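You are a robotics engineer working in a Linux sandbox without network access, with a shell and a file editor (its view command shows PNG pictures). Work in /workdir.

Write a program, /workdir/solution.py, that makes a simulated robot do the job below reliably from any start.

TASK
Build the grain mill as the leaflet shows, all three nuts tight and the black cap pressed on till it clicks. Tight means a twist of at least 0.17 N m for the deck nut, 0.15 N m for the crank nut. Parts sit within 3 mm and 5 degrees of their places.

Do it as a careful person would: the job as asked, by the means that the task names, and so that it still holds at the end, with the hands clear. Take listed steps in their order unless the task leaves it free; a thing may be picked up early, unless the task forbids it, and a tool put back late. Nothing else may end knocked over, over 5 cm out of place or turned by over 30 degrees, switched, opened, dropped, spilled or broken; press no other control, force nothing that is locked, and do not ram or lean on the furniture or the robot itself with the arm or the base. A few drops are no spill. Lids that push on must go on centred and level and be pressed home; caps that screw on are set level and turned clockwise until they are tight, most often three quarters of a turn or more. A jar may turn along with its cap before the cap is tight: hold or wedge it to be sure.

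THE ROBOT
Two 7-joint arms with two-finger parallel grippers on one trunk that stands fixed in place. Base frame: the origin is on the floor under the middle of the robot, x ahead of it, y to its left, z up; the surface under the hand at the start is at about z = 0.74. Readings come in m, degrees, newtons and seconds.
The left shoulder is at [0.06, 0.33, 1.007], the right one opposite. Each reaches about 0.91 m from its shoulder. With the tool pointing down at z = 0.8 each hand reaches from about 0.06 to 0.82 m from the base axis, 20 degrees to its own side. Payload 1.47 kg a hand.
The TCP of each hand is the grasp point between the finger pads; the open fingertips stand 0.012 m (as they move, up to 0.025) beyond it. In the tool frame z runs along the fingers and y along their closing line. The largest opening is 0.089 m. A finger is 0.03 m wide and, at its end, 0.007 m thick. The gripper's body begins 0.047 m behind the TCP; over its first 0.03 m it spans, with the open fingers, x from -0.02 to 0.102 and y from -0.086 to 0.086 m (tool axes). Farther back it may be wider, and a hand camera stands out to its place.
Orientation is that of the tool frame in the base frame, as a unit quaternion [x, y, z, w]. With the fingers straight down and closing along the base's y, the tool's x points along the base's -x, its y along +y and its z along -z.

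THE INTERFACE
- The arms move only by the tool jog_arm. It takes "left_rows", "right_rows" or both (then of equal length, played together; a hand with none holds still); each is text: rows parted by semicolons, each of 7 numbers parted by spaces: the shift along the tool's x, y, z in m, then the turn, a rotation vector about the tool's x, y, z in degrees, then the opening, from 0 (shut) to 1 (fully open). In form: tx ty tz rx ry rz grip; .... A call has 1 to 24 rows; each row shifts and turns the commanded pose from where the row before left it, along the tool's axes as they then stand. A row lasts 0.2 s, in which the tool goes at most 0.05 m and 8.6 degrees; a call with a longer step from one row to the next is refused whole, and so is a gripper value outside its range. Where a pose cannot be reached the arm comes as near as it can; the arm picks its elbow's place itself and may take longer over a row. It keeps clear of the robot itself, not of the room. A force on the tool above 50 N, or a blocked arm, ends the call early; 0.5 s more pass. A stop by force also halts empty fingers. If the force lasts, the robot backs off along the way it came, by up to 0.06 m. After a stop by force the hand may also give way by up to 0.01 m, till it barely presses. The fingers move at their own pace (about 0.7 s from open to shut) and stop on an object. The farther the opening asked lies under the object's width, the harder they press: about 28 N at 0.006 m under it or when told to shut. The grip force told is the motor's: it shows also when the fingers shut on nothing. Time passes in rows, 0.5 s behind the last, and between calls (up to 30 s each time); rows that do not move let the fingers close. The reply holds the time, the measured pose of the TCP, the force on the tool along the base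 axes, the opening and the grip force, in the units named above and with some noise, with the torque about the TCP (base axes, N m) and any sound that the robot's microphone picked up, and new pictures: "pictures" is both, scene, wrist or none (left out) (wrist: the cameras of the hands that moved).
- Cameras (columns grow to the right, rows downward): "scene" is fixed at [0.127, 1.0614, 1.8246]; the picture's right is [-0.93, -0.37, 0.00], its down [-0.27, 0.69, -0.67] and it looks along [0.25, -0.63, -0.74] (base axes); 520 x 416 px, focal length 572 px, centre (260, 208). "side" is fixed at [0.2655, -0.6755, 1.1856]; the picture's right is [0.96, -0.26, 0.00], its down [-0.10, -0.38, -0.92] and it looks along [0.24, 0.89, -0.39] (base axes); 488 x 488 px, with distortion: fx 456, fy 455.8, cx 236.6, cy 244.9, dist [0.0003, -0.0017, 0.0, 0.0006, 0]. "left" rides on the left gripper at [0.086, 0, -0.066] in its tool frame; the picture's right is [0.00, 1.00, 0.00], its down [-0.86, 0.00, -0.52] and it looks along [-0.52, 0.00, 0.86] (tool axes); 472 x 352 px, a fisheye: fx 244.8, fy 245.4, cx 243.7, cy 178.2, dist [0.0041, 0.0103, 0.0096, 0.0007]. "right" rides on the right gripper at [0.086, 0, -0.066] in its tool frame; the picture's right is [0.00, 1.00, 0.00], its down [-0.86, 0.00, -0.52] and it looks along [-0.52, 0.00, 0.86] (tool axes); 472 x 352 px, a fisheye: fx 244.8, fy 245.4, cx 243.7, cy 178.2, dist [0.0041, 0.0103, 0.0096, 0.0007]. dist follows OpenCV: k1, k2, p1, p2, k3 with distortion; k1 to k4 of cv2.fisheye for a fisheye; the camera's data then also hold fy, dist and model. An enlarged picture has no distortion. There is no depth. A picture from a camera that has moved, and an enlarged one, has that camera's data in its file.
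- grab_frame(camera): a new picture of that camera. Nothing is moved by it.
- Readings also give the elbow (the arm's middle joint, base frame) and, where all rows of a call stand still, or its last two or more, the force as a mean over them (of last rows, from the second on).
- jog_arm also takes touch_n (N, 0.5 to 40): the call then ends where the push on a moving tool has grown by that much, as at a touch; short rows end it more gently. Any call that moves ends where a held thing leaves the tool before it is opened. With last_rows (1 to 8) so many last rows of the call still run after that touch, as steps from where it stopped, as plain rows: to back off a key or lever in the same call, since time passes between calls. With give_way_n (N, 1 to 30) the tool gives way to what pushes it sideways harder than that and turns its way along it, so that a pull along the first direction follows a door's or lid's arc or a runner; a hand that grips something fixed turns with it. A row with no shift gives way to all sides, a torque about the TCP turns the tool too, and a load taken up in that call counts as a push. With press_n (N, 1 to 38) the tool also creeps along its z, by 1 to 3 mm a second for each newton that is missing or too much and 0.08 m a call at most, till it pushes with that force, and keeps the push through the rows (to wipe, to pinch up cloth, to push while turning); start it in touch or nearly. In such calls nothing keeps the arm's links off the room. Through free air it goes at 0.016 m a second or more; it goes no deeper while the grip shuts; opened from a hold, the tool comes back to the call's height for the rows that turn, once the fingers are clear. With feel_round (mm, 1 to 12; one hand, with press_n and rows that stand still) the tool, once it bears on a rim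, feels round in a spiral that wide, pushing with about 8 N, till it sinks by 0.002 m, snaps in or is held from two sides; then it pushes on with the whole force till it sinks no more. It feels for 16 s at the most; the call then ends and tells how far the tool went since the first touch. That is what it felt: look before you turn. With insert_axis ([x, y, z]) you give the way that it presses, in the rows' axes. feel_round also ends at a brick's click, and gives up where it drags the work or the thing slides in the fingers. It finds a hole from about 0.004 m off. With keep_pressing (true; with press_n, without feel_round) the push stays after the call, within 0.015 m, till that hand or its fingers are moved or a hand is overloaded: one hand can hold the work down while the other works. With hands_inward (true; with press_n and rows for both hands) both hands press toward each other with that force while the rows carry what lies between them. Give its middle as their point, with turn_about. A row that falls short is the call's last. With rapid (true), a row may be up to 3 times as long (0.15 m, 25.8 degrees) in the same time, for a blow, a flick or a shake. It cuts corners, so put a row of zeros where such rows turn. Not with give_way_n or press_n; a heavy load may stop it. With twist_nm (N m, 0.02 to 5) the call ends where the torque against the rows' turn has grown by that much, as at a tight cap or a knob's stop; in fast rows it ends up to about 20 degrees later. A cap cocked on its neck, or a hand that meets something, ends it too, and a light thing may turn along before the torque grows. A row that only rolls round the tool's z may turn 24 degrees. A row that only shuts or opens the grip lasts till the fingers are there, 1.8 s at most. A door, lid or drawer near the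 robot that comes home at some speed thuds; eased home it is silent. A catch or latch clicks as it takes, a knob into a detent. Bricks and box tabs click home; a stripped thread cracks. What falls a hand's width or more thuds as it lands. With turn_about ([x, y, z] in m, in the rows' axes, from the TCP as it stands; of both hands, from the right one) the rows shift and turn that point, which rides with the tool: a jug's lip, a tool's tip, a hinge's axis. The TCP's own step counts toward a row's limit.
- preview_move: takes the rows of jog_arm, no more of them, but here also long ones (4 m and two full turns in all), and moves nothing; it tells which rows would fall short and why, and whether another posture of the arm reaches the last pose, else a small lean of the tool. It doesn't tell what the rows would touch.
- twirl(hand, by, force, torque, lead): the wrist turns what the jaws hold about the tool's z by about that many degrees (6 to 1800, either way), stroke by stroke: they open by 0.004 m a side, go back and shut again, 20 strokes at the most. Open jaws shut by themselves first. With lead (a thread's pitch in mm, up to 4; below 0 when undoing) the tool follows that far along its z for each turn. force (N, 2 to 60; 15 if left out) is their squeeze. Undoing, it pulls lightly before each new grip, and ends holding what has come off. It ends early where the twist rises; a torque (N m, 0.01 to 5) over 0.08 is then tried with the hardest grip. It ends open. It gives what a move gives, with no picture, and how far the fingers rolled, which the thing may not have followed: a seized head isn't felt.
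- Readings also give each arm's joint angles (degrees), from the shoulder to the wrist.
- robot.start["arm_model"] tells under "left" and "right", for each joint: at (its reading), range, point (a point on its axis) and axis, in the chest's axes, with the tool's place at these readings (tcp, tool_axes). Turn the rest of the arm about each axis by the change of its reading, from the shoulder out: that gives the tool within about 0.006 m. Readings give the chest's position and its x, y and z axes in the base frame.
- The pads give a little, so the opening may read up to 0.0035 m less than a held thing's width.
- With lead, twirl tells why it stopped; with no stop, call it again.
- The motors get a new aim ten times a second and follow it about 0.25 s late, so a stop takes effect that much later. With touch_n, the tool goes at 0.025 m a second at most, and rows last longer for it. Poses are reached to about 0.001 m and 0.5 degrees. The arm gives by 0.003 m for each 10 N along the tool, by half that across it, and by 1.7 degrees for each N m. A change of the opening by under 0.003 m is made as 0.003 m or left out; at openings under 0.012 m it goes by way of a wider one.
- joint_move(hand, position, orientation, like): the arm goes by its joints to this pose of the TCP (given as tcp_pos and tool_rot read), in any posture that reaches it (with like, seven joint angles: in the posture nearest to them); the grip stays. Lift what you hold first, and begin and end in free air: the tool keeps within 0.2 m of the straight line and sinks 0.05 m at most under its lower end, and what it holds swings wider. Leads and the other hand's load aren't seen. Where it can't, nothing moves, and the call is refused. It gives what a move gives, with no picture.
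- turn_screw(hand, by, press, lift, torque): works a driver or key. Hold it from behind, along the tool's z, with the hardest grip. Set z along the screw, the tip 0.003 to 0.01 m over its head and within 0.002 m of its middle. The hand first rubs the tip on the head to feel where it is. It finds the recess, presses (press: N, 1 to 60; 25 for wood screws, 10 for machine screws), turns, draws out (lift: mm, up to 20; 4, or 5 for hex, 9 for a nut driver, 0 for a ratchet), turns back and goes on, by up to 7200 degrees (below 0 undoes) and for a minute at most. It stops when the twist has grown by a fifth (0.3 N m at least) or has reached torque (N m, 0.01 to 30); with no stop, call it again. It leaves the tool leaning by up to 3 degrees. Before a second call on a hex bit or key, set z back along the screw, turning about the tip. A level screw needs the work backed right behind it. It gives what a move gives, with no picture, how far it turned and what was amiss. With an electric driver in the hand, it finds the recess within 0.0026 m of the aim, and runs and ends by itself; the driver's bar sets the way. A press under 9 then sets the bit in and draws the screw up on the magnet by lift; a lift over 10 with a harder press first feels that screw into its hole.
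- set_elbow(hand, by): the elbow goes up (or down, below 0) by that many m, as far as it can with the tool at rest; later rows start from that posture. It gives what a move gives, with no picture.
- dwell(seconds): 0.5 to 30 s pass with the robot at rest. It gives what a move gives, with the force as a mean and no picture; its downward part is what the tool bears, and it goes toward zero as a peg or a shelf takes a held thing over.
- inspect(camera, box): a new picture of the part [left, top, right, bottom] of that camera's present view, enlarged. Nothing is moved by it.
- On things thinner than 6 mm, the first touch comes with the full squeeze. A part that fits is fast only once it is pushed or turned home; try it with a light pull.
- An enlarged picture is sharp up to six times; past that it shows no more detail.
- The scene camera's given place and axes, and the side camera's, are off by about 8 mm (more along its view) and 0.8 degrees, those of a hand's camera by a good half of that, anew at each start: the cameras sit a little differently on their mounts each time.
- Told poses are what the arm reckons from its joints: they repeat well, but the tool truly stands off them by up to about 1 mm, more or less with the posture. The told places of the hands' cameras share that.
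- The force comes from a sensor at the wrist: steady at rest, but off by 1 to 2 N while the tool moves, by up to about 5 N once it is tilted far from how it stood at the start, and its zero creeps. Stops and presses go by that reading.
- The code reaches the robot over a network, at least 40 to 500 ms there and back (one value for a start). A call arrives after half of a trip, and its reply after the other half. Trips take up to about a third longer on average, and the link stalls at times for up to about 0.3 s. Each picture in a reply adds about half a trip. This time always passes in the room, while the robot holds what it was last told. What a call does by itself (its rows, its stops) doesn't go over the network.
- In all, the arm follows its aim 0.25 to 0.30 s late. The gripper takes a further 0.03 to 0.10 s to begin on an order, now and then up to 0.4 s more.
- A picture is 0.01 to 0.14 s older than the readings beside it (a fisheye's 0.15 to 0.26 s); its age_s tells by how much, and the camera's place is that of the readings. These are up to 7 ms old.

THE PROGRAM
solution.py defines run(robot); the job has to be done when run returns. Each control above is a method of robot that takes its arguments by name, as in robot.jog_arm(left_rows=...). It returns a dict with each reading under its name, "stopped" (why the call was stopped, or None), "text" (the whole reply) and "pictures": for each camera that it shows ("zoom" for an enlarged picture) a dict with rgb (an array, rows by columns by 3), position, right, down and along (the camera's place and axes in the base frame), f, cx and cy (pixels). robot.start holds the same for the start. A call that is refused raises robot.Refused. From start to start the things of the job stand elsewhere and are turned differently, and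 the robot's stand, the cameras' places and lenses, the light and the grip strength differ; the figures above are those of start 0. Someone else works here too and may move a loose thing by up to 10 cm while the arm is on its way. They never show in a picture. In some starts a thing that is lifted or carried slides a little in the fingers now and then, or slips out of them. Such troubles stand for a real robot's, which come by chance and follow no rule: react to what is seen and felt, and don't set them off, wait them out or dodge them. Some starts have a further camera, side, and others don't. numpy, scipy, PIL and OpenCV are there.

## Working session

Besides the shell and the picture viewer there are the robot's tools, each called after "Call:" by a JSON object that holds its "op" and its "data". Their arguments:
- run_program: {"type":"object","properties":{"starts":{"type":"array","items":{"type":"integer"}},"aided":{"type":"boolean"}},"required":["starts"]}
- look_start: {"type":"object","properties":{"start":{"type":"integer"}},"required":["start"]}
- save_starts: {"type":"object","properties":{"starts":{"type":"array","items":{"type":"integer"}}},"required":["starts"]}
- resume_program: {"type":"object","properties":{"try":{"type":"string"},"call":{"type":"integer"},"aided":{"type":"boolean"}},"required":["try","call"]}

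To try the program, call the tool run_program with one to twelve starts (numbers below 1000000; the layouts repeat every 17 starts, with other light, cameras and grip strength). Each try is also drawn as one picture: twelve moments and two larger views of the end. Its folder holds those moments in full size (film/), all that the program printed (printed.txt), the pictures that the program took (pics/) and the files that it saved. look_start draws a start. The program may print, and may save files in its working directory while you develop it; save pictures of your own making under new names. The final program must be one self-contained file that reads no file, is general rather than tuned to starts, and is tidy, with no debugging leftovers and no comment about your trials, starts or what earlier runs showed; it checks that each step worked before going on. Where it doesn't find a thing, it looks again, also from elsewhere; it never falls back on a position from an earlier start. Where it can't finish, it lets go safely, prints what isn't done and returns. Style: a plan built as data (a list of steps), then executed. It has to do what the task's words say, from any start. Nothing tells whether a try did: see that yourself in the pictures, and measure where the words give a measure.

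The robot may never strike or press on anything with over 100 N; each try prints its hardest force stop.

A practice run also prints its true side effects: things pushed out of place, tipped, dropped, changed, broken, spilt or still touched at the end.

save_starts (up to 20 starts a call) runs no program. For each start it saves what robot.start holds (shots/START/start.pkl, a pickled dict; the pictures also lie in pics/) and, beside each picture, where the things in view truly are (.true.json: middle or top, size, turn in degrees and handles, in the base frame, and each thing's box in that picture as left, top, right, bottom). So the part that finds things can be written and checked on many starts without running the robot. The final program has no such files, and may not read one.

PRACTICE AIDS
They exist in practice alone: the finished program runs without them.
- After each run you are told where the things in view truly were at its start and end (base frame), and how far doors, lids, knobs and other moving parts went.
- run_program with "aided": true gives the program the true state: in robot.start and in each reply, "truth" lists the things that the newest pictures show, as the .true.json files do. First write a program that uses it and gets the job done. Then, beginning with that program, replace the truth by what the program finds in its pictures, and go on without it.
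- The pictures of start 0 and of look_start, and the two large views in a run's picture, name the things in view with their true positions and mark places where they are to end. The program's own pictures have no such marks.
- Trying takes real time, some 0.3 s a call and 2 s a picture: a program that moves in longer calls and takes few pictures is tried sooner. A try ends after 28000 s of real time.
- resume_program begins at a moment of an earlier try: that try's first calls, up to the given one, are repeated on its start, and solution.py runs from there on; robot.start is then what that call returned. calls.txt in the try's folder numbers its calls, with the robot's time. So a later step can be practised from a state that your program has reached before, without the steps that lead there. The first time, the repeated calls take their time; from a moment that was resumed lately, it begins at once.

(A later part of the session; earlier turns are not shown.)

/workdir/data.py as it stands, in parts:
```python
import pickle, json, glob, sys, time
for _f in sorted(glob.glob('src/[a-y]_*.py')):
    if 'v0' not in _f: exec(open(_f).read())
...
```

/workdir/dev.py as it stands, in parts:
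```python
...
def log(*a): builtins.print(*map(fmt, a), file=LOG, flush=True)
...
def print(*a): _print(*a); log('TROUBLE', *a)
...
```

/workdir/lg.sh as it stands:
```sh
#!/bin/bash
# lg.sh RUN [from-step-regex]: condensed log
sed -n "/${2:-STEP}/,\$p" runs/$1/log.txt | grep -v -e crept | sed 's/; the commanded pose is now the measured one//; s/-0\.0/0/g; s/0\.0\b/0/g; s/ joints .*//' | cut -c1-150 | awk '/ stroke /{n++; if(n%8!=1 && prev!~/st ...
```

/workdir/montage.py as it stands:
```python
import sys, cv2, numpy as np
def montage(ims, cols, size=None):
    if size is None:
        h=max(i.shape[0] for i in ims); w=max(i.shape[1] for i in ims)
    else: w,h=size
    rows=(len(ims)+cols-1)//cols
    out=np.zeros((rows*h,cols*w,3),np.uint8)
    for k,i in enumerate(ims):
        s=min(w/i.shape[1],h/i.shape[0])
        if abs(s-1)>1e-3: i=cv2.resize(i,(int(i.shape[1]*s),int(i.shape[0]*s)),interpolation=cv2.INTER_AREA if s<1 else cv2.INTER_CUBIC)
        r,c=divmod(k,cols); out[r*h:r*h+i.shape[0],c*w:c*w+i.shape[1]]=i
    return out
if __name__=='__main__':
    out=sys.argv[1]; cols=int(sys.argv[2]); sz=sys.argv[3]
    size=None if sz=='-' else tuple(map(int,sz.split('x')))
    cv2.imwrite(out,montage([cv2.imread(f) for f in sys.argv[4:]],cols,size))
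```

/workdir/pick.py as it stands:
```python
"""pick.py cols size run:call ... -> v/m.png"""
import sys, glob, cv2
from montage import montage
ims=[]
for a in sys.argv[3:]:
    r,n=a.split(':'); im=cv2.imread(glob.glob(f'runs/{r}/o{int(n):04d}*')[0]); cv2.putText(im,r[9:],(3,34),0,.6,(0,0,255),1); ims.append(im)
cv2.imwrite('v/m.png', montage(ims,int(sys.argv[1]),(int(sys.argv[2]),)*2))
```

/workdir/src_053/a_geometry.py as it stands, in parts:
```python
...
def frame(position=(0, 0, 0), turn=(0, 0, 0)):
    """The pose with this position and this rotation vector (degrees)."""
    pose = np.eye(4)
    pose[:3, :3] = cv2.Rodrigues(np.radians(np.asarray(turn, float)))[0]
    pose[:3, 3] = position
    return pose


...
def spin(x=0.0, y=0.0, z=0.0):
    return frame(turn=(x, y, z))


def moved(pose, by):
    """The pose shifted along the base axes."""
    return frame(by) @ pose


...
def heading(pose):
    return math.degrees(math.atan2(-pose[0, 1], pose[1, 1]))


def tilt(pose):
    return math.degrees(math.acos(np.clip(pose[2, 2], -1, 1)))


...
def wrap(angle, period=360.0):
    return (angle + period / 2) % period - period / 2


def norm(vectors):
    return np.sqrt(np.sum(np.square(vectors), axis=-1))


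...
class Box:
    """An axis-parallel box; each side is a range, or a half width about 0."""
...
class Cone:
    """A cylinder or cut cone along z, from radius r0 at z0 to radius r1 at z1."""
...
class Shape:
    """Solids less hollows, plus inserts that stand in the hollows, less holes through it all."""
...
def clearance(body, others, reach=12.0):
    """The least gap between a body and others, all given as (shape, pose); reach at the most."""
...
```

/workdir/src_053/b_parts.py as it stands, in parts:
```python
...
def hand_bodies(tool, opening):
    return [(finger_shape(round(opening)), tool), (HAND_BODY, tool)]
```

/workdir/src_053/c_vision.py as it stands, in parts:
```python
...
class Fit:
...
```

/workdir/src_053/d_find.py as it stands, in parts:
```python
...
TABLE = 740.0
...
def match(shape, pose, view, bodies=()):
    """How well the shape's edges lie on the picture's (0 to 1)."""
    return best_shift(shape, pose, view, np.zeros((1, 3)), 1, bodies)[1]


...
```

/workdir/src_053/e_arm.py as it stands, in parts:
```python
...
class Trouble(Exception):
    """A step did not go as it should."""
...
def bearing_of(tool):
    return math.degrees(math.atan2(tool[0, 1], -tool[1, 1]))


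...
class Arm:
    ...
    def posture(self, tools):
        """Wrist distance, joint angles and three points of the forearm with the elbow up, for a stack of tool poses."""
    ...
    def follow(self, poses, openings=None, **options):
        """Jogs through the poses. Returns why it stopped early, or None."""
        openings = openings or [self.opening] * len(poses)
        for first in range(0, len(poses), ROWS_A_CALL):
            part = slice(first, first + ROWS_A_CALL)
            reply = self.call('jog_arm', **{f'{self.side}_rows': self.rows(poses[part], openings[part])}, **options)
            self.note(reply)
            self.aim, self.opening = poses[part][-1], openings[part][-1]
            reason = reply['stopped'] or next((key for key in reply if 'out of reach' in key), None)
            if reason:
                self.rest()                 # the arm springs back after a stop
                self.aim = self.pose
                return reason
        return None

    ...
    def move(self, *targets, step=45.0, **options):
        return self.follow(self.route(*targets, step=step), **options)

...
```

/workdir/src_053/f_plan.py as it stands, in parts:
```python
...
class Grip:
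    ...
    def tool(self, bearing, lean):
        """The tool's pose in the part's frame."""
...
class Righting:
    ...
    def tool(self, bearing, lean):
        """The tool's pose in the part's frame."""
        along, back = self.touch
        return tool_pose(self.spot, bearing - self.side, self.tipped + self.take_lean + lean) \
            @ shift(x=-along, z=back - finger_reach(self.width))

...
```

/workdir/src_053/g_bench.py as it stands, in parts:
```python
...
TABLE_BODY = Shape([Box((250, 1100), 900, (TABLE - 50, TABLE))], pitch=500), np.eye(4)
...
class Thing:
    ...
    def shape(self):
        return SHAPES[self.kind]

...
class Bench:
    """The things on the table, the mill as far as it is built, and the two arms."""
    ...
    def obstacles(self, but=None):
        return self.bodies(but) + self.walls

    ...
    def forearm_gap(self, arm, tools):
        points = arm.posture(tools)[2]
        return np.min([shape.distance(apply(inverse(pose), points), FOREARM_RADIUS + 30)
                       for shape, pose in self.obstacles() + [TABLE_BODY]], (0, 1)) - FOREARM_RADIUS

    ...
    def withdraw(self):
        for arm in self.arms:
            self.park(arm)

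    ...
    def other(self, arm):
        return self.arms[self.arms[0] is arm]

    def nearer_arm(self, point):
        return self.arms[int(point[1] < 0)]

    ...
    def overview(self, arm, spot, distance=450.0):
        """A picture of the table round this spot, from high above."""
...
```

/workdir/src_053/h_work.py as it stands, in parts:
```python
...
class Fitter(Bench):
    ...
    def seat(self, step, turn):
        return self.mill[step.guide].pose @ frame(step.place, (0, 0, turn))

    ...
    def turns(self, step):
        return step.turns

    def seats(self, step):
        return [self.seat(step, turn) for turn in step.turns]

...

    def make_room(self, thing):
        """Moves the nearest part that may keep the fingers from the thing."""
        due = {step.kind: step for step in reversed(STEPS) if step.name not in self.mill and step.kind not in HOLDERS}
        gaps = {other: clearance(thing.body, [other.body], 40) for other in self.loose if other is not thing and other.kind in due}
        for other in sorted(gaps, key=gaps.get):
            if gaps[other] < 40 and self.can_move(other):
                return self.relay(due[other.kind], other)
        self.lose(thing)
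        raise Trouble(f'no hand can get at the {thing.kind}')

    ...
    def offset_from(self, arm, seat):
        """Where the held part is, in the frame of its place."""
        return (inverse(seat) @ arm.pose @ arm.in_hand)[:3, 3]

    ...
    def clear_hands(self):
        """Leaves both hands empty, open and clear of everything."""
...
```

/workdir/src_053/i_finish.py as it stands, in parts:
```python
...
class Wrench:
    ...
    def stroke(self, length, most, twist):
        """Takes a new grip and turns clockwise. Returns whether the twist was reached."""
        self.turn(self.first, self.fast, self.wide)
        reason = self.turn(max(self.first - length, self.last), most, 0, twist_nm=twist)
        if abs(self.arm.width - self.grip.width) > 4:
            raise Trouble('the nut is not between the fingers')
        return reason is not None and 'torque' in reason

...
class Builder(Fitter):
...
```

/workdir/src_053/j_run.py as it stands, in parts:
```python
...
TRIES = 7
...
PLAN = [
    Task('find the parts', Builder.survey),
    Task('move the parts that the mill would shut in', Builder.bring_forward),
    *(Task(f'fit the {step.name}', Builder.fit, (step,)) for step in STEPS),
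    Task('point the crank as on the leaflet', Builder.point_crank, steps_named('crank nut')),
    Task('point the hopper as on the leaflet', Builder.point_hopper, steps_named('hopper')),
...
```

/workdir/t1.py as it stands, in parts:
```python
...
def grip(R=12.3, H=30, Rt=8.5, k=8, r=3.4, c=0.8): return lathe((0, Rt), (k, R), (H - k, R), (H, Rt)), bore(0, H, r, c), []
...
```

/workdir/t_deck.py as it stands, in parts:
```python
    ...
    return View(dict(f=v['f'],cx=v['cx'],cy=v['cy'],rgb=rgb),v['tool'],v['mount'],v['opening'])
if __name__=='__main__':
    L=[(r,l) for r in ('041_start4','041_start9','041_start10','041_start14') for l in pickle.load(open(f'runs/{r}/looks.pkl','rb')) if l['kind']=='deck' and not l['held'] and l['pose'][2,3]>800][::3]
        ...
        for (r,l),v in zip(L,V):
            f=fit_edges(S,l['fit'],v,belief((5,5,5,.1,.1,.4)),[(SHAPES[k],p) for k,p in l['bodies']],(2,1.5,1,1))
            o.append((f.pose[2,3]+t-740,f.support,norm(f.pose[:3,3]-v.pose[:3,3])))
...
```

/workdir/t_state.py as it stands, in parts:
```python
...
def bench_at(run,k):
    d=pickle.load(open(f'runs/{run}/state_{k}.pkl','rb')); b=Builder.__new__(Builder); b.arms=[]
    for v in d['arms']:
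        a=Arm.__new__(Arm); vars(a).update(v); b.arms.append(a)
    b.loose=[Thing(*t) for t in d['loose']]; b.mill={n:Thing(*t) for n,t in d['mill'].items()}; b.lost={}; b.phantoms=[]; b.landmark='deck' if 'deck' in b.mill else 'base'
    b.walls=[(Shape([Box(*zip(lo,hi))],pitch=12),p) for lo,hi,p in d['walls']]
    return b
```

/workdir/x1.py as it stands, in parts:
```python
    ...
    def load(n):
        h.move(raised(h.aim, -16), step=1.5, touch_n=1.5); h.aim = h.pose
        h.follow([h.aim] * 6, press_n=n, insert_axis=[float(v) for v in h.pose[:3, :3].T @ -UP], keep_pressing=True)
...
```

View /workdir/v/m.png

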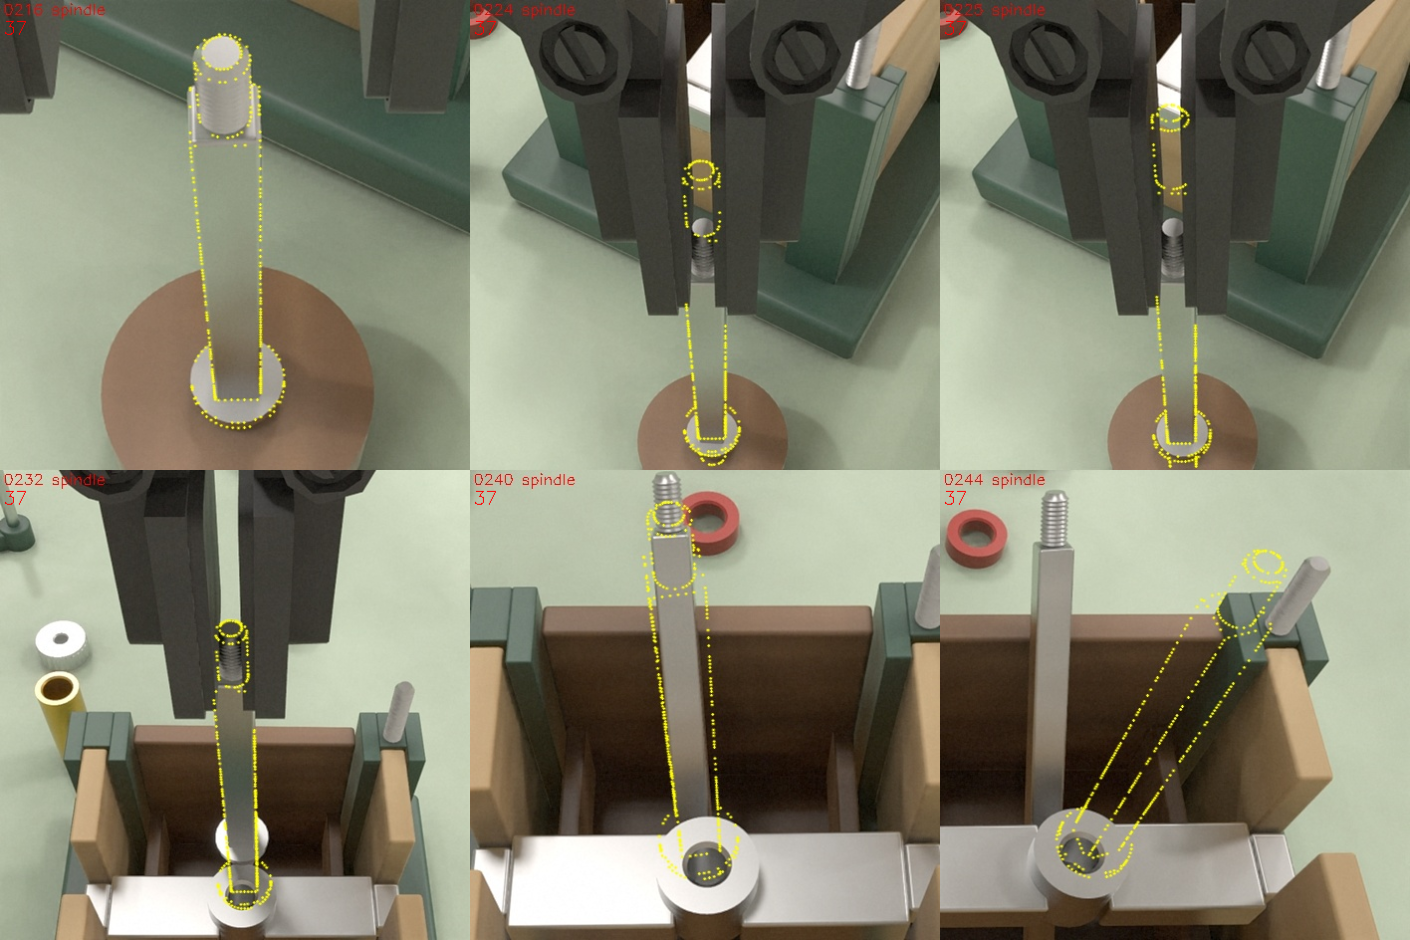

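```bash
cd /workdir && cat data.py | head -30; head -5 t_deck.py; cat > t_dry.py <<'EOF'
"""t_dry.py RUN_start K [seed..]: kinematic dry run of the plan from a dumped state (no pictures)"""
import sys, glob, pickle, time, traceback
exec(''.join(open(f).read() for f in sorted(glob.glob('src/[a-y]_*.py'))))
NOTES=[]
def bench_at(run,k):
    d=pickle.load(open(f'runs/{run}/state_{k}.pkl','rb')); b=Builder.__new__(Builder); b.arms=[]
    for v in d['arms']:
        a=Arm.__new__(Arm); vars(a).update(v); a.expect=0; a.bench=b; a.dropped=None; b.arms.append(a)
    b.loose=[Thing(*t) for t in d['loose']]; b.mill={n:Thing(*t) for n,t in d['mill'].items()}; b.lost={}; b.phantoms=[]; b.landmark='deck' if 'deck' in b.mill else 'base'
    b.walls=[(Shape([Box(*zip(lo,hi))],pitch=12),p) for lo,hi,p in d['walls']]
    return b
def _go(self,p):
    self.pose=self.aim=p; self.joints=list(self.posture(p)[1])
def follow(self,poses,openings=None,**o):
    openings=openings or [self.opening]*len(poses)
    if o.get('touch_n')==1.5 or (o.get('touch_n',0)>=12 and self.opening==0): self.clicked=True; return 'touch'
    for p,w in zip(poses,openings):
        if self.posture(p)[0]>649: return 'out of reach'
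        _go(self,p); self.opening=w; self.width=max(w,self.expect-1.5)
    return 'torque' if 'twist_nm' in o else None
Arm.follow=follow; Arm.rest=lambda s:None; Arm.unwind=_go; Arm.picture=lambda s,*a,**k:None
Fitter.look=lambda s,arm,thing,*a,**k: thing.pose
def wrap_(cls,name,pre=None,post=None):
    f=getattr(cls,name)
    def g(self,*a,**k):
        if pre: pre(self,*a,**k)
        r=f(self,*a,**k)
        if post: post(self,r,*a,**k)
        return r
    setattr(cls,name,g)
wrap_(Fitter,'grasp',lambda s,t,c,*a: setattr(c.arm,'expect',c.grip.width))
wrap_(Fitter,'release',post=lambda s,r,arm: setattr(arm,'expect',0))
wrap_(Wrench,'stroke',lambda s,*a: setattr(s.arm,'expect',s.grip.width),lambda s,*a: setattr(s.arm,'expect',0))
wrap_(Fitter,'relay',lambda s,step,t: NOTES.append('relay '+t.kind))
wrap_(Fitter,'make_room',lambda s,t: NOTES.append('room '+t.kind))
def _place_post(s,r,step): s.mill[step.name].pose=s.seats(replace(step,turns=s.turns(step)))[0]
def work_in(self,arm,seat,height,*a):
    arm.move(moved(arm.aim,seat[:3,2]*(height-self.offset_from(arm,seat)[2]))); return True
Fitter.work_in=work_in; Fitter.hook_in=lambda *a:None
def bare_spots(self,thing):
    disc=Shape([Cone(0,10,max(thing.shape.radius+12,45))],pitch=5)
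    for middle in (0,250,-250):
        self.overview(self.nearer_arm((470,middle)),(470,middle))
        for spot in sorted(itertools.product(range(340,641,25),range(middle-150,middle+151,25)),key=lambda spot:math.hypot(spot[0]-460,spot[1]/2)):
            if all(norm(b.middle[:2]-spot)>disc.radius*.7 for b in self.loose if b is not thing) and clearance((disc,frame((*spot,TABLE))),self.obstacles(but=thing),5)>3: yield spot
Fitter.bare_spots=bare_spots
def search(self,kind): raise Trouble('search '+kind)
Bench.search=search
DRAG=[0]
def fit_edges(shape,pose,*a,**k): return Fit(pose,None,-abs(wrap(heading(pose)-DRAG[0])),0)
def dry(b,first,hook=None,verbose=False):
    for k,task in list(enumerate(PLAN))[first+2:]:
        if task.action is Builder.point_hopper:
            b.mill['hopper'].pose=b.mill['hopper'].pose@spin(z=12); DRAG[0]=heading(b.mill['hopper'].pose)
            def fe(shape,pose,*a,**k): return Fit(pose,None,-abs(wrap(heading(pose)-heading(b.mill['hopper'].pose))),0)
            globals()['fit_edges']=fe
        if hook: hook(b,task)
        for t in range(TRIES):
            try: b.clear_hands(); task.action(b,*task.steps); break
            except Trouble as e:
                NOTES.append(f'{task.name}: {e}')
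                if verbose: traceback.print_exc(); return False
        else: return False
    b.clear_hands(); b.withdraw(); return True
if __name__=='__main__':
    for run in sys.argv[2:]:
        NOTES.clear(); t0=time.time(); b=bench_at(run,int(sys.argv[1])); ok=dry(b,int(sys.argv[1]))
        print(run,ok,list(dict.fromkeys(NOTES)),'%.0fs'%(time.time()-t0),flush=True)
EOF
(python t_dry.py 19 053_start11 053_start22; python t_dry.py 11 053_start30; python t_dry.py 17 053_start32 ) & python t_dry.py 16 053_start26; wait
```

```text
import pickle, json, glob, sys, time
for _f in sorted(glob.glob('src/[a-y]_*.py')):
    if 'v0' not in _f: exec(open(_f).read())
from montage import montage
np.set_printoptions(suppress=True, linewidth=200, precision=2)
def shots(n, tag):
    return [s for s in pickle.load(open(f'runs/{"011" if n < 8 else "012"}_start{n}/shots.pkl', 'rb')) if s['tag'] == tag]
def truth(n):
    T = {}
    for f in glob.glob(f'shots/{n}/pics/*.true.json'):
        for x in json.load(open(f))['things']: T[(x['name'], tuple(x['centre']))] = x
    return list(T.values())
def view_of(s, err=np.eye(4)): return View(s, s['tool'], inverse(s['tool']) @ told_pose(s) @ err, s['width'])
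def bgr(rgb, g=0.75): return np.clip(255 * (rgb[:, :, ::-1] / 255.) ** g, 0, 255).astype(np.uint8)
NAMES={'mill base':'base','notched side panel':'notched panel','plain back panel':'plain panel','meal drawer':'drawer','spindle bridge':'bridge','square spindle':'spindle','gap ring':'gap ring','cone burr':'cone burr','bearing sleeve':'sleeve','mill deck':'deck','ring burr':'ring burr','copper hopper':'hopper','mill crank':'crank','crank grip':'crank grip','deck nut':'deck nut'}
def true_pose(t):
    k=NAMES[t['name']]; S=SHAPES[k]; R=spin(z=t['yaw'])
    c=np.array(t['centre'])*1000; p=c-apply(R,S.middle)
    p[2]={'notched panel':746,'plain panel':746,'spindle':745,'deck':p[2]}.get(k,740)
    return k,moved(R,p)
def true_things(n):
    L=[true_pose(t) for t in truth(n)]
    for k,p in list(L):
        if k=='spindle': L.append(('stand',moved(p,(0,0,-5))))
        if k=='plain panel': L.append(('rack',moved(p,(0,0,-6))))
    return L
from data import *
import os
def pic(run,n):
    V=pickle.load(open(f'runs/{run}/views.pkl','rb')); v=V[n]
    fs=sorted(glob.glob(f'runs/{run}/pics/*zoom*.png'))
053_start11 False ['point the hopper as on the leaflet: no room for the hand'] 3s
053_start26 False ['fit the crank grip: no free way for the hand'] 5s
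053_start22 False ['point the hopper as on the leaflet: no room for the hand'] 3s
053_start30 False ['fit the back deck nut: no room for the hand'] 3s
053_start32 False ['fit the cap: no room for the hand'] 3s
```

```bash
cd /workdir && cat > t_why.py <<'EOF'
import sys
exec(open('t_dry.py').read().split("if __name__")[0])
def why(b,arm,tool,opening):
    names={id(t.shape):t.kind for t in (*b.loose,*b.mill.values())}
    bodies=dict(zip(('fingers','body'),hand_bodies(tool,opening)))
    if arm.held: bodies['held']=(arm.held.shape,tool@arm.in_hand)
    o=b.other(arm); out=[('forearm',round(float(b.forearm_gap(arm,tool)),1))]
    for n,body in bodies.items():
        for ob in b.obstacles()+hand_bodies(o.pose,o.opening)+[TABLE_BODY]:
            c=clearance(body,[ob])
            if c<4: out.append((n,names.get(id(ob[0]),'wall/hand/table'),round(float(c),1)))
    return out
_t=Bench.travel
def travel(self,arm,target,opening=None):
    try: _t(self,arm,target,opening)
    except Trouble as e:
        op=arm.opening if opening is None else opening
        print(e,[f.name for f in traceback.extract_stack()[-4:-1]],arm.side,'from',arm.pose[:3,3].round(),'to',target[:3,3].round(),'lean %.0f bear %.0f'%(180-tilt(target),bearing_of(target)),'open',arm.opening,op)
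        print('   start',why(self,arm,arm.pose,max(op,arm.opening)),'\n   end',why(self,arm,target,max(op,arm.opening))); raise
Bench.travel=travel; TRIES=1
if __name__=='__main__':
  for a in sys.argv[1:]:
    run,k=a.split(':'); dry(bench_at(run,int(k)),int(k))
EOF
python t_why.py 053_start11:19 053_start22:19 053_start30:11 053_start32:17 053_start26:16
```

```text
no room for the hand ['<module>', 'dry', 'point_hopper'] left from [640.  81. 971.] to [640.  81. 926.] lean 0 bear 14 open 89.0 16.6
   start [('forearm', 30.0)] 
   end [('forearm', 30.0), ('fingers', 'spindle', -1.8), ('fingers', 'crank nut', -4.5)]
no room for the hand ['<module>', 'dry', 'point_hopper'] left from [634.  47. 971.] to [634.  47. 925.] lean 0 bear -79 open 89.0 16.6
   start [('forearm', 30.0)] 
   end [('forearm', 30.0), ('fingers', 'spindle', -1.9), ('fingers', 'crank nut', -4.5)]
no room for the hand ['fetch', 'g', 'grasp'] left from [540. 174. 852.] to [546. 180. 788.] lean 10 bear 45 open 89.0 34.4
   start [('forearm', 30.0)] 
   end [('forearm', 30.0), ('fingers', 'base', 0.3), ('fingers', 'drawer', -0.7), ('fingers', 'deck', -3.9)]
no room for the hand ['fetch', 'g', 'grasp'] right from [524.  68. 854.] to [530.  61. 790.] lean 10 bear -45 open 89.0 28.0
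   start [('forearm', 30.0)] 
   end [('forearm', 30.0), ('fingers', 'base', 2.5), ('fingers', 'drawer', -0.1), ('fingers', 'deck', -5.0)]
no free way for the hand ['fetch', 'g', 'grasp'] right from [ 655. -121.  923.] to [ 655. -121.  803.] lean 0 bear 15 open 89.0 37.0
   start [('forearm', 30.0)] 
   end [('forearm', 30.0), ('fingers', 'crank', 3.7)]
```

```bash
cd /workdir && ./lg.sh 053_start23 "STEP 17" | grep -v -e settle -e "look . deck" | head -50; echo =====;  ./lg.sh 053_start31 "STEP 17" | grep -v -e settle -e "look . deck" | head -30; grep -h "CHECKED cap" runs/048_*/log.txt runs/053_*/log.txt | tr '\n' ' '
```

```text
STEP 17 cap #753 cpu 92
  #758 look l cap sup 0.70 len 127 d [0.8 0 0 0 0 0.5]
  choose left w 16 lean 0 bearing 1 slide 0 at <465.1 297.4 740|0.5 0>
  #761 look l cap sup 0.71 len 127 d [0 -0.3 0.1 0 0 0.3]
  #764 jaws 6.0 -> 15.8 F [-0.9 0 -1.0]
  #767 look l cap* sup 0.65 len 126 d [0.2 -0.1 0.1 0.1 -0.2 0]
  #771 look l crank sup 0.62 len 301 d [-0.3 -0.4 -0.1 -0.2 -0.1 0.5]
  #774 look l cap* sup 0.65 len 123 d [0.1 0 0.1 0.1 -0.1 0]
  #776 lower to 2.00 at [0.6 -0.1 2.8] F [-0.7 -0.2 0.2] False
   #777 jog_arm heard: snap
  #777 jaws 22.8 -> 23.1 F [-0.8 -0.5 -1.0]
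  #782 look l cap sup 0.65 len 127 d [0 0 2.0 -0.2 0.2 0]
  CHECKED cap <-0.1 0 2.0|0 0.3>
  #786 look l cap sup 0.68 len 127 d [-0.1 -0.1 0 -0.1 0.1 0]
  #788 jaws 0 -> 0 F [-0.8 -0.2 -1.3]
  #798 look l cap sup 0.60 len 127 d [1.7 -1.2 5.8 0.1 -0.1 0]
TROUBLE fit the cap: the cap is not all the way down
  #802 look l cap sup 0.61 len 127 d [-2.4 1.6 0.3 -0.1 -0.1 0]
  CHECKED cap <-0.2 -0.9 0.3|0 0.3>
  #806 look l cap sup 0.56 len 127 d [-0.2 0.3 0.1 0.1 0 0]
  #808 jaws 0 -> 0 F [-0.5 -0.3 -0.8]
  #817 look l cap sup 0.66 len 127 d [1.8 -1.3 3.8 0 0.1 0]
TROUBLE fit the cap: the cap is not all the way down
  #821 look l cap sup 0.68 len 127 d [0 0 4.0 0 -0.1 0]
  CHECKED cap <0.5 0.9 4.0|0 0.2>
  #825 look l cap sup 0.66 len 127 d [0 -0.1 0 0 0 0]
  #827 jaws 0 -> 0 F [-0.7 -0.1 -1.1]
  #837 look l cap sup 0.66 len 127 d [-0.8 0 4.0 0 -0.1 0]
TROUBLE fit the cap: the cap is not all the way down
  #841 look l cap sup 0.63 len 127 d [-1.6 1.1 0.2 -0.2 0.1 0]
  CHECKED cap <-0.2 -1.6 0.2|0 0.3>
  #845 look l cap sup 0.54 len 127 d [-0.1 0.2 0.1 0.1 0 0]
  #847 jaws 0 -> 0 F [-1.1 -0.1 -0.9]
  #857 look l cap sup 0.67 len 127 d [1.3 -1.1 3.9 0.1 0 0]
TROUBLE fit the cap: the cap is not all the way down
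  #861 look l cap sup 0.67 len 127 d [0.1 0 4.0 -0.1 0 0]
  CHECKED cap <0.5 -0.3 4.0|0 0.2>
  #865 look l cap sup 0.68 len 127 d [0.1 -0.1 0 0 0 0]
  #867 jaws 0 -> 0 F [-0.9 0.1 -0.7]
  #877 look l cap sup 0.66 len 127 d [-0.8 0 4.0 0 0 0]
TROUBLE fit the cap: the cap is not all the way down
  #881 look l cap sup 0.65 len 127 d [0 0.1 4.0 0 -0.1 0]
  CHECKED cap <0.5 -0.9 4.0|0 0.2>
  #885 look l cap sup 0.67 len 127 d [0.3 -0.1 -0.1 0 0 0]
  #887 jaws 0 -> 0 F [-0.8 0.2 -1.0]
  #896 look l cap sup 0.59 len 127 d [0.5 -0.5 5.9 0 -0.1 0]
TROUBLE fit the cap: the cap is not all the way down
  #900 look l cap sup 0.61 len 127 d [-2.5 1.6 0.3 -0.2 0.1 0]
  CHECKED cap <-0.1 -2.8 0.3|0 0.4>
  #904 look l cap sup 0.56 len 127 d [-0.1 0.3 0.1 0 0.1 0]
=====
STEP 17 cap #764 cpu 99
  #767 look l cap sup 0.72 len 127 d [0 -0.2 0 0 0 -0.7]
  choose left w 16 lean 0 bearing -1 slide 0 at <461.3 244.8 740|-0.7 0>
  #770 look l cap sup 0.72 len 127 d [0.1 -0.1 0 0 0 -0.4]
  #774 jaws 6.0 -> 15.9 F [0.6 1.0 0.8]
  #777 look l cap* sup 0.64 len 111 d [-0.1 0.2 0.2 -0.1 -0.3 0]
  #781 look l crank sup 0.60 len 327 d [-0.4 -0.7 -0.3 0.5 -0.2 0.5]
  #784 look l cap* sup 0.62 len 115 d [0.1 0 0 0.1 0 0]
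  #788 lower to 2.00 at [0.5 -0.1 2.5] F [0.6 1.1 1.8] False
   #789 jog_arm heard: snap
  #789 jaws 22.9 -> 22.7 F [0.6 1.2 0.7]
  #794 look l cap sup 0.70 len 127 d [0 -0.5 2.0 -0.1 0.1 0]
  CHECKED cap <0.4 0 2.0|0 0.1>
  #798 look l cap sup 0.69 len 127 d [-0.1 0 0 -0.1 0 0]
  #800 jaws 0 -> 0 F [0.8 1.0 0.6]
  #809 look l cap sup 0.67 len 127 d [1.6 -0.5 3.9 0.1 0 0]
TROUBLE fit the cap: the cap is not all the way down
  #813 look l cap sup 0.67 len 102 d [-1.7 0.7 0.2 0 0 0]
  CHECKED cap <0.3 -0.2 0.2|0 0.1>
  #817 look l cap sup 0.61 len 102 d [-0.3 0.2 0.1 0 0.1 0]
  #819 jaws 0 -> 0 F [0.1 0.6 0.7]
  #828 look l cap sup 0.70 len 127 d [1.3 -0.5 1.9 0 0 0]
  CHECKED cap <0.5 0.8 1.9|0 0.2>
STEP 18 point the crank #828 cpu 104
  #832 look l crank nut sup 0.58 len 284 d [0.2 -1.3 -0.1 0.6 0.1 0]
  #833 look l crank sup 0.65 len 245 d [0.2 -0.1 -0.1 0.4 -1.4 0.9]
  #838 jaws 35.4 -> 35.1 F [0.3 1.3 1.1]
STEP 19 point the hoppe #839 cpu 105
  #843 look l hopper sup 0.71 len 1028 d [0.1 -2.3 0.5 0 0.2 0.2]
END #844
  CHECKED cap <0.0 -0.8 2.1|-0.0 0.1>   CHECKED cap <-0.3 -0.7 0.0|-0.0 0.2>   CHECKED cap <1.0 0.8 0.2|-0.0 0.2>   CHECKED cap <0.5 -1.5 -0.1|-0.0 0.7>   CHECKED cap <0.4 0.0 2.0|0.0 0.1>   CHECKED cap <0.0 0.5 -0.0|0.0 0.3>   CHECKED cap <0.7 -0.2 0.1|-0.0 0.1>   CHECKED cap <0.4 -0.6 -0.0|-0.0 0.3>   CHECKED cap <0.2 0.6 3.9|-0.0 0.1>   CHECKED cap <-0.2 -1.4 0.2|-0.0 0.2>   CHECKED cap <-0.2 0.2 4.0|0.0 0.1>   CHECKED cap <-0.1 1.5 4.0|0.0 0.2>   CHECKED cap <0.4 0.5 2.2|0.0 0.1>   CHECKED cap <0.1 0.8 0.1|0.0 0.1>   CHECKED cap <0.5 -0.7 -0.1|0.0 0.2>   CHECKED cap <-0.1 1.1 3.9|0.0 0.1>   CHECKED cap <1.2 0.4 0.2|-0.0 0.2>   CHECKED cap <0.7 2.8 1.9|0.0 0.1>   CHECKED cap <0.7 1.4 3.8|0.0 0.1>   CHECKED cap <-0.2 0.8 0.1|-0.0 0.2>   CHECKED cap <0.6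 0.9 3.9|0.0 0.1>   CHECKED cap <-0.2 -0.2 0.1|0.0 0.3>   CHECKED cap <-0.1 0.0 2.0|0.0 0.3>   CHECKED cap <-0.2 -0.9 0.3|0.0 0.3>   CHECKED cap <0.5 0.9 4.0|0.0 0.2>   CHECKED cap <-0.2 -1.6 0.2|0.0 0.3>   CHECKED cap <0.5 -0.3 4.0|0.0 0.2>   CHECKED cap <0.5 -0.9 4.0|0.0 0.2>   CHECKED cap <-0.1 -2.8 0.3|0.0 0.4>   CHECKED cap <0.1 -2.4 2.0|0.0 0.5>   CHECKED cap <0.3 -0.6 2.1|0.0 0.1>   CHECKED cap <-0.2 -0.3 1.9|0.0 0.1>   CHECKED cap <0.4 -0.0 2.0|0.0 0.1>   CHECKED cap <0.3 -0.2 0.2|0.0 0.1>   CHECKED cap <0.5 0.8 1.9|0.0 0.2>   CHECKED cap <-0.4 -0.6 2.1|-0.0 0.1>   CHECKED cap <0.4 -1.4 0.1|-0.1 0.5>   CHECKED cap <-0.7 0.3 0.1|-0.0 0.1>   CHECKED cap <-0.2 -0.3 -0.1|0.0 0.1> 
```

```bash
cd /workdir && for f in runs/048_*/log.txt runs/053_*/log.txt; do if grep -q "STEP 17" $f; then echo $f $(sed -n '/STEP 17/,/STEP 18/p' $f | grep -e "lower to" -e heard -e "jaws 2" -e "jaws 0" | sed 's/ joints.*//; s/jog_arm//' | head -6 | tr -s ' ' | cut -c1-60 | tr '\n' '|'); fi; done | cut -c6-260; python pick.py 4 350 053_start23:782 053_start23:786 053_start23:798 053_start23:802 053_start31:794 053_start31:809 053_start31:813 053_start31:828
```

```text
048_start14/log.txt #763 lower to 2.00 at [0.3 -0.5 2.2] F [0.4 -1.1 1.9] False| #764 jaws 22.6 -> 22.8 F [0.4 -1.2 0.4]| #775 jaws 0.0 -> 0.0 F [0.4 -0.8 0.5]| #778 heard: snap|
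048_start19/log.txt #771 lower to 2.00 at [0.0 0.3 2.7] F [-0.6 0.3 2.3] False| #772 jaws 23.1 -> 22.9 F [-0.6 0.4 0.6]| #783 jaws 0.0 -> 0.0 F [-0.7 0.2 0.4]| #785 heard: snap|
048_start20/log.txt #768 lower to 2.00 at [-0.2 -0.2 2.3] F [0.1 -1.1 0.1] Fals| #769 jaws 22.9 -> 23.2 F [0.0 -1.1 -0.3]| #780 jaws 0.0 -> 0.0 F [0.2 -1.4 -0.2]| #782 heard: snap|
048_start21/log.txt #756 lower to 2.00 at [0.5 0.7 2.6] F [0.0 1.0 -0.8] False| #757 jaws 23.1 -> 22.9 F [0.1 0.8 -1.0]| #768 jaws 0.0 -> 0.0 F [0.1 0.9 -1.2]| #771 heard: snap|
048_start23/log.txt #771 lower to 2.00 at [-0.1 0.1 2.5] F [-0.5 -0.2 -0.6] Fal| #772 jaws 22.8 -> 23.1 F [-0.5 -0.3 -1.0]| #783 jaws 0.0 -> 0.0 F [-0.9 -0.1 -1.0]| #786 heard: snap|
048_start25/log.txt #799 lower to 2.00 at [0.3 -0.1 2.9] F [-0.1 -0.2 2.6] Fals| #800 heard: snap| #800 jaws 23.0 -> 22.6 F [-0.2 -0.1 0.4]| #811 jaws 0.0 -> 0.0 F [-0.3 -0.1 0.6]| #829 jaws 0.0 -> 0.0 F [-0.1 0.2 0.5]|
048_start27/log.txt #852 lower to 2.00 at [-0.3 -0.1 2.0] F [0.2 0.4 0.4] False| #853 jaws 23.0 -> 23.1 F [0.2 0.3 0.0]| #866 jaws 0.0 -> 0.0 F [0.4 0.1 0.3]| #868 heard: snap|
048_start7/log.txt #769 lower to 2.00 at [-0.3 -0.5 2.4] F [-0.2 0.1 1.6] Fals| #770 heard: snap| #770 jaws 22.5 -> 22.6 F [-0.1 -0.3 0.8]| #781 jaws 0.0 -> 0.0 F [0.2 -0.4 1.1]| #800 jaws 0.0 -> 0.0 F [0.2 -0.5 1.0]|
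053_start11/log.txt #778 lower to 2.00 at [0.5 -0.3 2.0] F [-0.1 0.4 -0.3] Fals| #779 jaws 22.5 -> 22.7 F [-0.2 0.3 -0.3]| #790 jaws 0.0 -> 0.0 F [-0.1 0.1 -0.6]| #792 heard: snap|
053_start22/log.txt #781 lower to 2.00 at [0.8 0.0 2.5] F [-0.1 0.3 1.6] False| #782 jaws 23.1 -> 22.7 F [-0.2 0.6 0.1]| #793 jaws 0.0 -> 0.0 F [-0.4 0.7 0.1]| #795 heard: snap|
053_start23/log.txt #776 lower to 2.00 at [0.6 -0.1 2.8] F [-0.7 -0.2 0.2] Fals| #777 heard: snap| #777 jaws 22.8 -> 23.1 F [-0.8 -0.5 -1.0]| #788 jaws 0.0 -> 0.0 F [-0.8 -0.2 -1.3]| #808 jaws 0.0 -> 0.0 F [-0.5 -0.3 -0.8]| #827 jaws 0.0 -> 0.0 F [-0.7 -0
053_start29/log.txt #801 lower to 2.00 at [-0.3 -0.4 2.8] F [-0.2 -0.5 1.8] Fal| #802 jaws 23.0 -> 22.8 F [-0.2 -0.2 -0.2]| #813 jaws 0.0 -> 0.0 F [0.0 -0.6 0.4]| #815 heard: snap|
053_start31/log.txt #788 lower to 2.00 at [0.5 -0.1 2.5] F [0.6 1.1 1.8] False| #789 heard: snap| #789 jaws 22.9 -> 22.7 F [0.6 1.2 0.7]| #800 jaws 0.0 -> 0.0 F [0.8 1.0 0.6]| #819 jaws 0.0 -> 0.0 F [0.1 0.6 0.7]|
053_start32/log.txt
053_start33/log.txt #769 lower to 2.00 at [0.3 0.0 3.2] F [0.1 -1.0 1.9] False| #770 jaws 22.9 -> 22.7 F [0.2 -0.3 0.6]| #783 jaws 0.0 -> 0.0 F [0.1 1.0 0.5]| #786 heard: snap|
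053_start44/log.txt #820 lower to 2.00 at [0.2 0.1 1.9] F [0.6 -0.2 0.7] False| #821 jaws 23.0 -> 23.1 F [0.5 -0.2 0.2]| #834 jaws 0.0 -> 0.0 F [-0.4 -0.3 -0.6]| #837 heard: snap|
```

View /workdir/v/m.png

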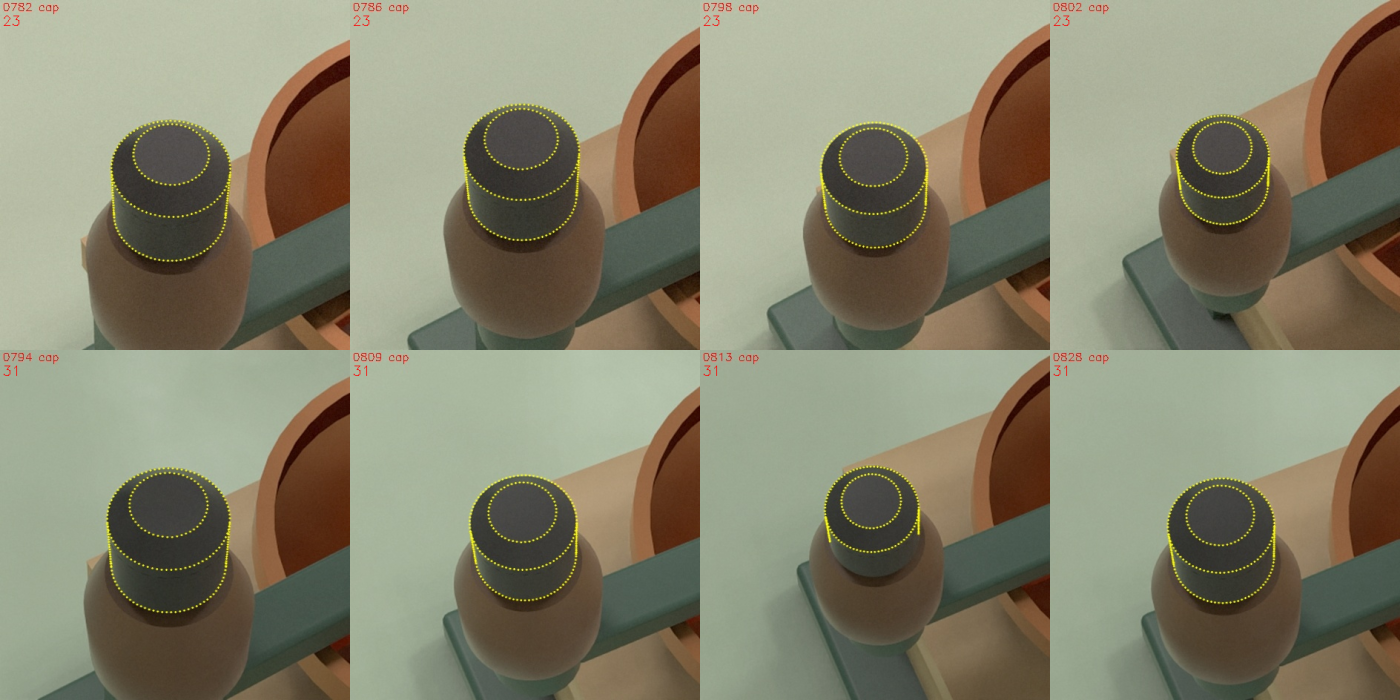

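```bash
cd /workdir && A=""; for s in 11 22 29 33 44; do n=$(grep "look . cap " runs/053_start$s/log.txt | tail -2 | sed 's/ *#\([0-9]*\).*/\1/'); for k in $n; do A="$A 053_start$s:$k"; done; done; python pick.py 4 350 $A 053_start23:877 053_start23:904; sed -n '775,800p' runs/053_start23/calls.txt | cut -c1-200
```

```text
775 1423.2 s jog_arm
776 1424.9 s jog_arm
777 1426.1 s jog_arm
778 1427.2 s jog_arm
779 1429.0 s jog_arm
780 1430.2 s dwell
781 1430.5 s inspect
782 1431.0 s inspect
783 1433.0 s jog_arm
784 1434.2 s dwell
785 1434.4 s inspect
786 1434.8 s inspect
787 1436.6 s jog_arm
788 1438.2 s jog_arm
789 1439.3 s jog_arm
790 1440.5 s jog_arm
791 1443.9 s jog_arm
792 1445.2 s dwell
793 1446.5 s jog_arm
794 1447.7 s jog_arm
795 1449.4 s jog_arm
796 1450.7 s dwell
797 1450.9 s inspect
798 1451.3 s inspect
799 1453.3 s jog_arm
800 1454.5 s dwell
```

View /workdir/v/m.png

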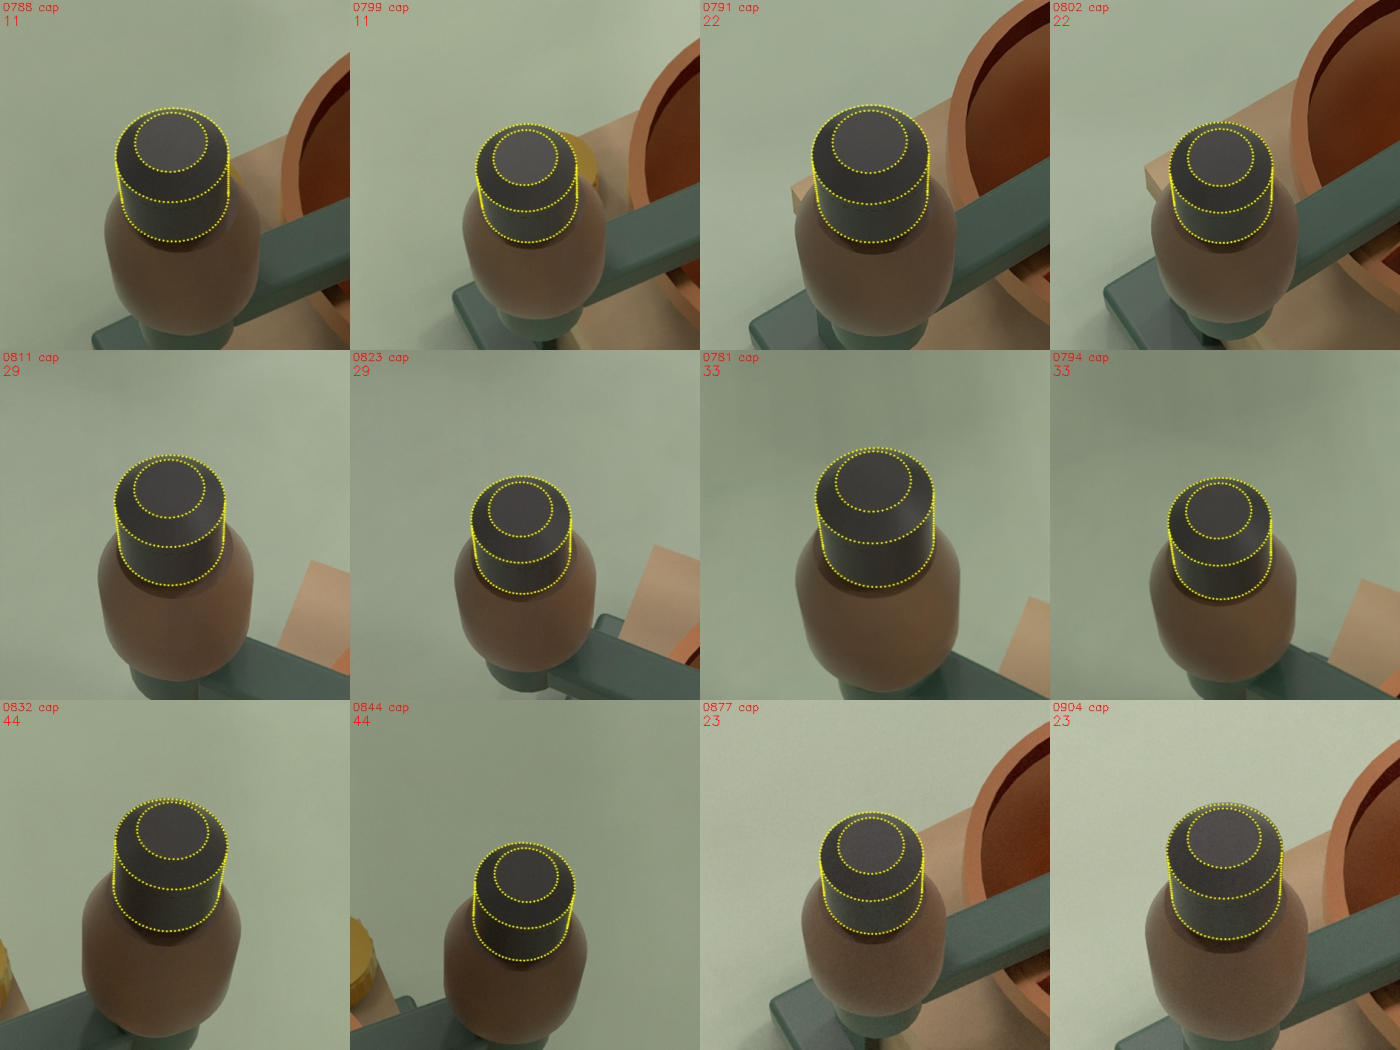

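```bash
cd /workdir && cat ed.py && python - <<'EOF'
import glob,re,numpy as np
D={}
for f in glob.glob('runs/04[8]_*/log.txt')+glob.glob('runs/053_*/log.txt')+glob.glob('runs/051_*/log.txt'):
    for l in open(f):
        m=re.match(r'\s*#(\d+) look . (.*)\* sup (\S+) len (\d+) d \[(.*)\]',l)
        if m: D.setdefault(m[2],[]).append((float(m[3]),*map(float,m[5].split()),f[5:-8]+':'+m[1]))
for k,v in D.items():
    a=np.array([x[:7] for x in v]); rot=np.linalg.norm(a[:,4:7],axis=1); xy=np.hypot(a[:,1],a[:,2])
    print('%-14s n %3d sup %s'%(k,len(v),np.percentile(a[:,0],[0,5,50]).round(2)),'rot',np.sort(rot)[-4:].round(1),'xy',np.sort(xy)[-3:].round(1),'z',np.sort(a[:,3])[:4], [x[7] for x,r in zip(v,rot) if r>4 or x[0]<0.4])
EOF
```

```text
def sub(p, *pairs):
    s=open(p).read()
    for a,b in zip(pairs[::2],pairs[1::2]):
        assert s.count(a)==1,(p,a,s.count(a))
        s=s.replace(a,b)
    open(p,'w').write(s)
def between(p, a, b, new):
    s=open(p).read(); i=s.index(a); j=s.index(b,i) if b else len(s)
    open(p,'w').write(s[:i]+new+s[j:])
plain panel    n  55 sup [0.47 0.55 0.67] rot [0.8 0.8 0.9 1.6] xy [1.  1.1 1.7] z [-4.6 -1.3 -1.1 -0.5] []
notched panel  n 101 sup [0.58 0.61 0.67] rot [1.  1.  1.2 2.1] xy [2.  2.2 2.8] z [-18.4  -6.7  -6.3  -5.4] []
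drawer         n  62 sup [0.38 0.55 0.62] rot [0.8 0.9 3.4 3.6] xy [0.9 2.2 3.2] z [-20.3  -6.8  -5.1  -0.7] ['051_start4:117']
bridge         n  63 sup [0.22 0.33 0.6 ] rot [8.8 9.1 9.6 9.8] xy [1.5 2.1 3.7] z [-21.1 -13.9 -11.1  -7.1] ['053_start32:198', '053_start32:199', '053_start32:203', '053_start30:214', '053_start30:261', '053_start30:274', '053_start30:289']
spindle        n  53 sup [0.34 0.43 0.54] rot [2.  2.2 2.8 8.9] xy [ 2.   4.9 10.9] z [-23.5 -23.4 -20.8 -17.7] ['053_start37:224', '053_start37:225', '053_start37:232']
gap ring       n  52 sup [0.66 0.68 0.71] rot [0.9 1.  1.1 1.2] xy [0.8 0.9 1. ] z [-0.5 -0.3 -0.3 -0.2] []
cone burr      n  56 sup [0.64 0.66 0.7 ] rot [0.4 0.4 0.5 3. ] xy [0.7 0.7 0.7] z [-4.9 -0.4 -0.3 -0.3] []
deck           n  42 sup [0.69 0.71 0.73] rot [0.5 0.5 0.5 0.7] xy [2.2 2.3 2.4] z [-0.4 -0.3 -0.3 -0.2] []
ring burr      n  61 sup [0.38 0.39 0.66] rot [1.3 1.3 1.5 1.9] xy [0.6 0.7 0.9] z [-2.1 -0.6 -0.4 -0.4] ['051_start15:118', '051_start15:153', '051_start15:181', '051_start15:189']
deck nut       n  94 sup [0.56 0.6  0.63] rot [0.7 1.1 1.8 7.3] xy [1.1 1.2 1.2] z [-0.3 -0.3 -0.2 -0.2] ['048_start26:391']
hopper         n  43 sup [0.61 0.64 0.68] rot [0.4 0.4 0.4 0.6] xy [0.7 0.7 0.9] z [-0.3 -0.3 -0.2 -0.2] []
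sleeve         n  47 sup [0.46 0.68 0.71] rot [0.4 0.4 0.6 0.7] xy [0.6 0.9 1.2] z [-0.7 -0.2 -0.2 -0.2] []
crank          n  39 sup [0.54 0.57 0.61] rot [1.3 2.  2.4 3.3] xy [0.9 0.9 1.4] z [-1.5 -1.2 -0.6 -0.4] []
crank nut      n  55 sup [0.53 0.56 0.61] rot [0.5 0.5 0.6 2.4] xy [0.6 0.7 0.8] z [-1.3 -0.5 -0.3 -0.3] []
crank grip     n  40 sup [0.51 0.6  0.64] rot [0.3 0.3 0.3 0.4] xy [0.9 1.  1.8] z [-0.3 -0.3 -0.2 -0.2] []
cap            n  40 sup [0.55 0.56 0.64] rot [0.4 0.4 0.5 0.5] xy [0.7 0.8 0.9] z [-0.7 -0.1 -0.1 -0.1] []
```

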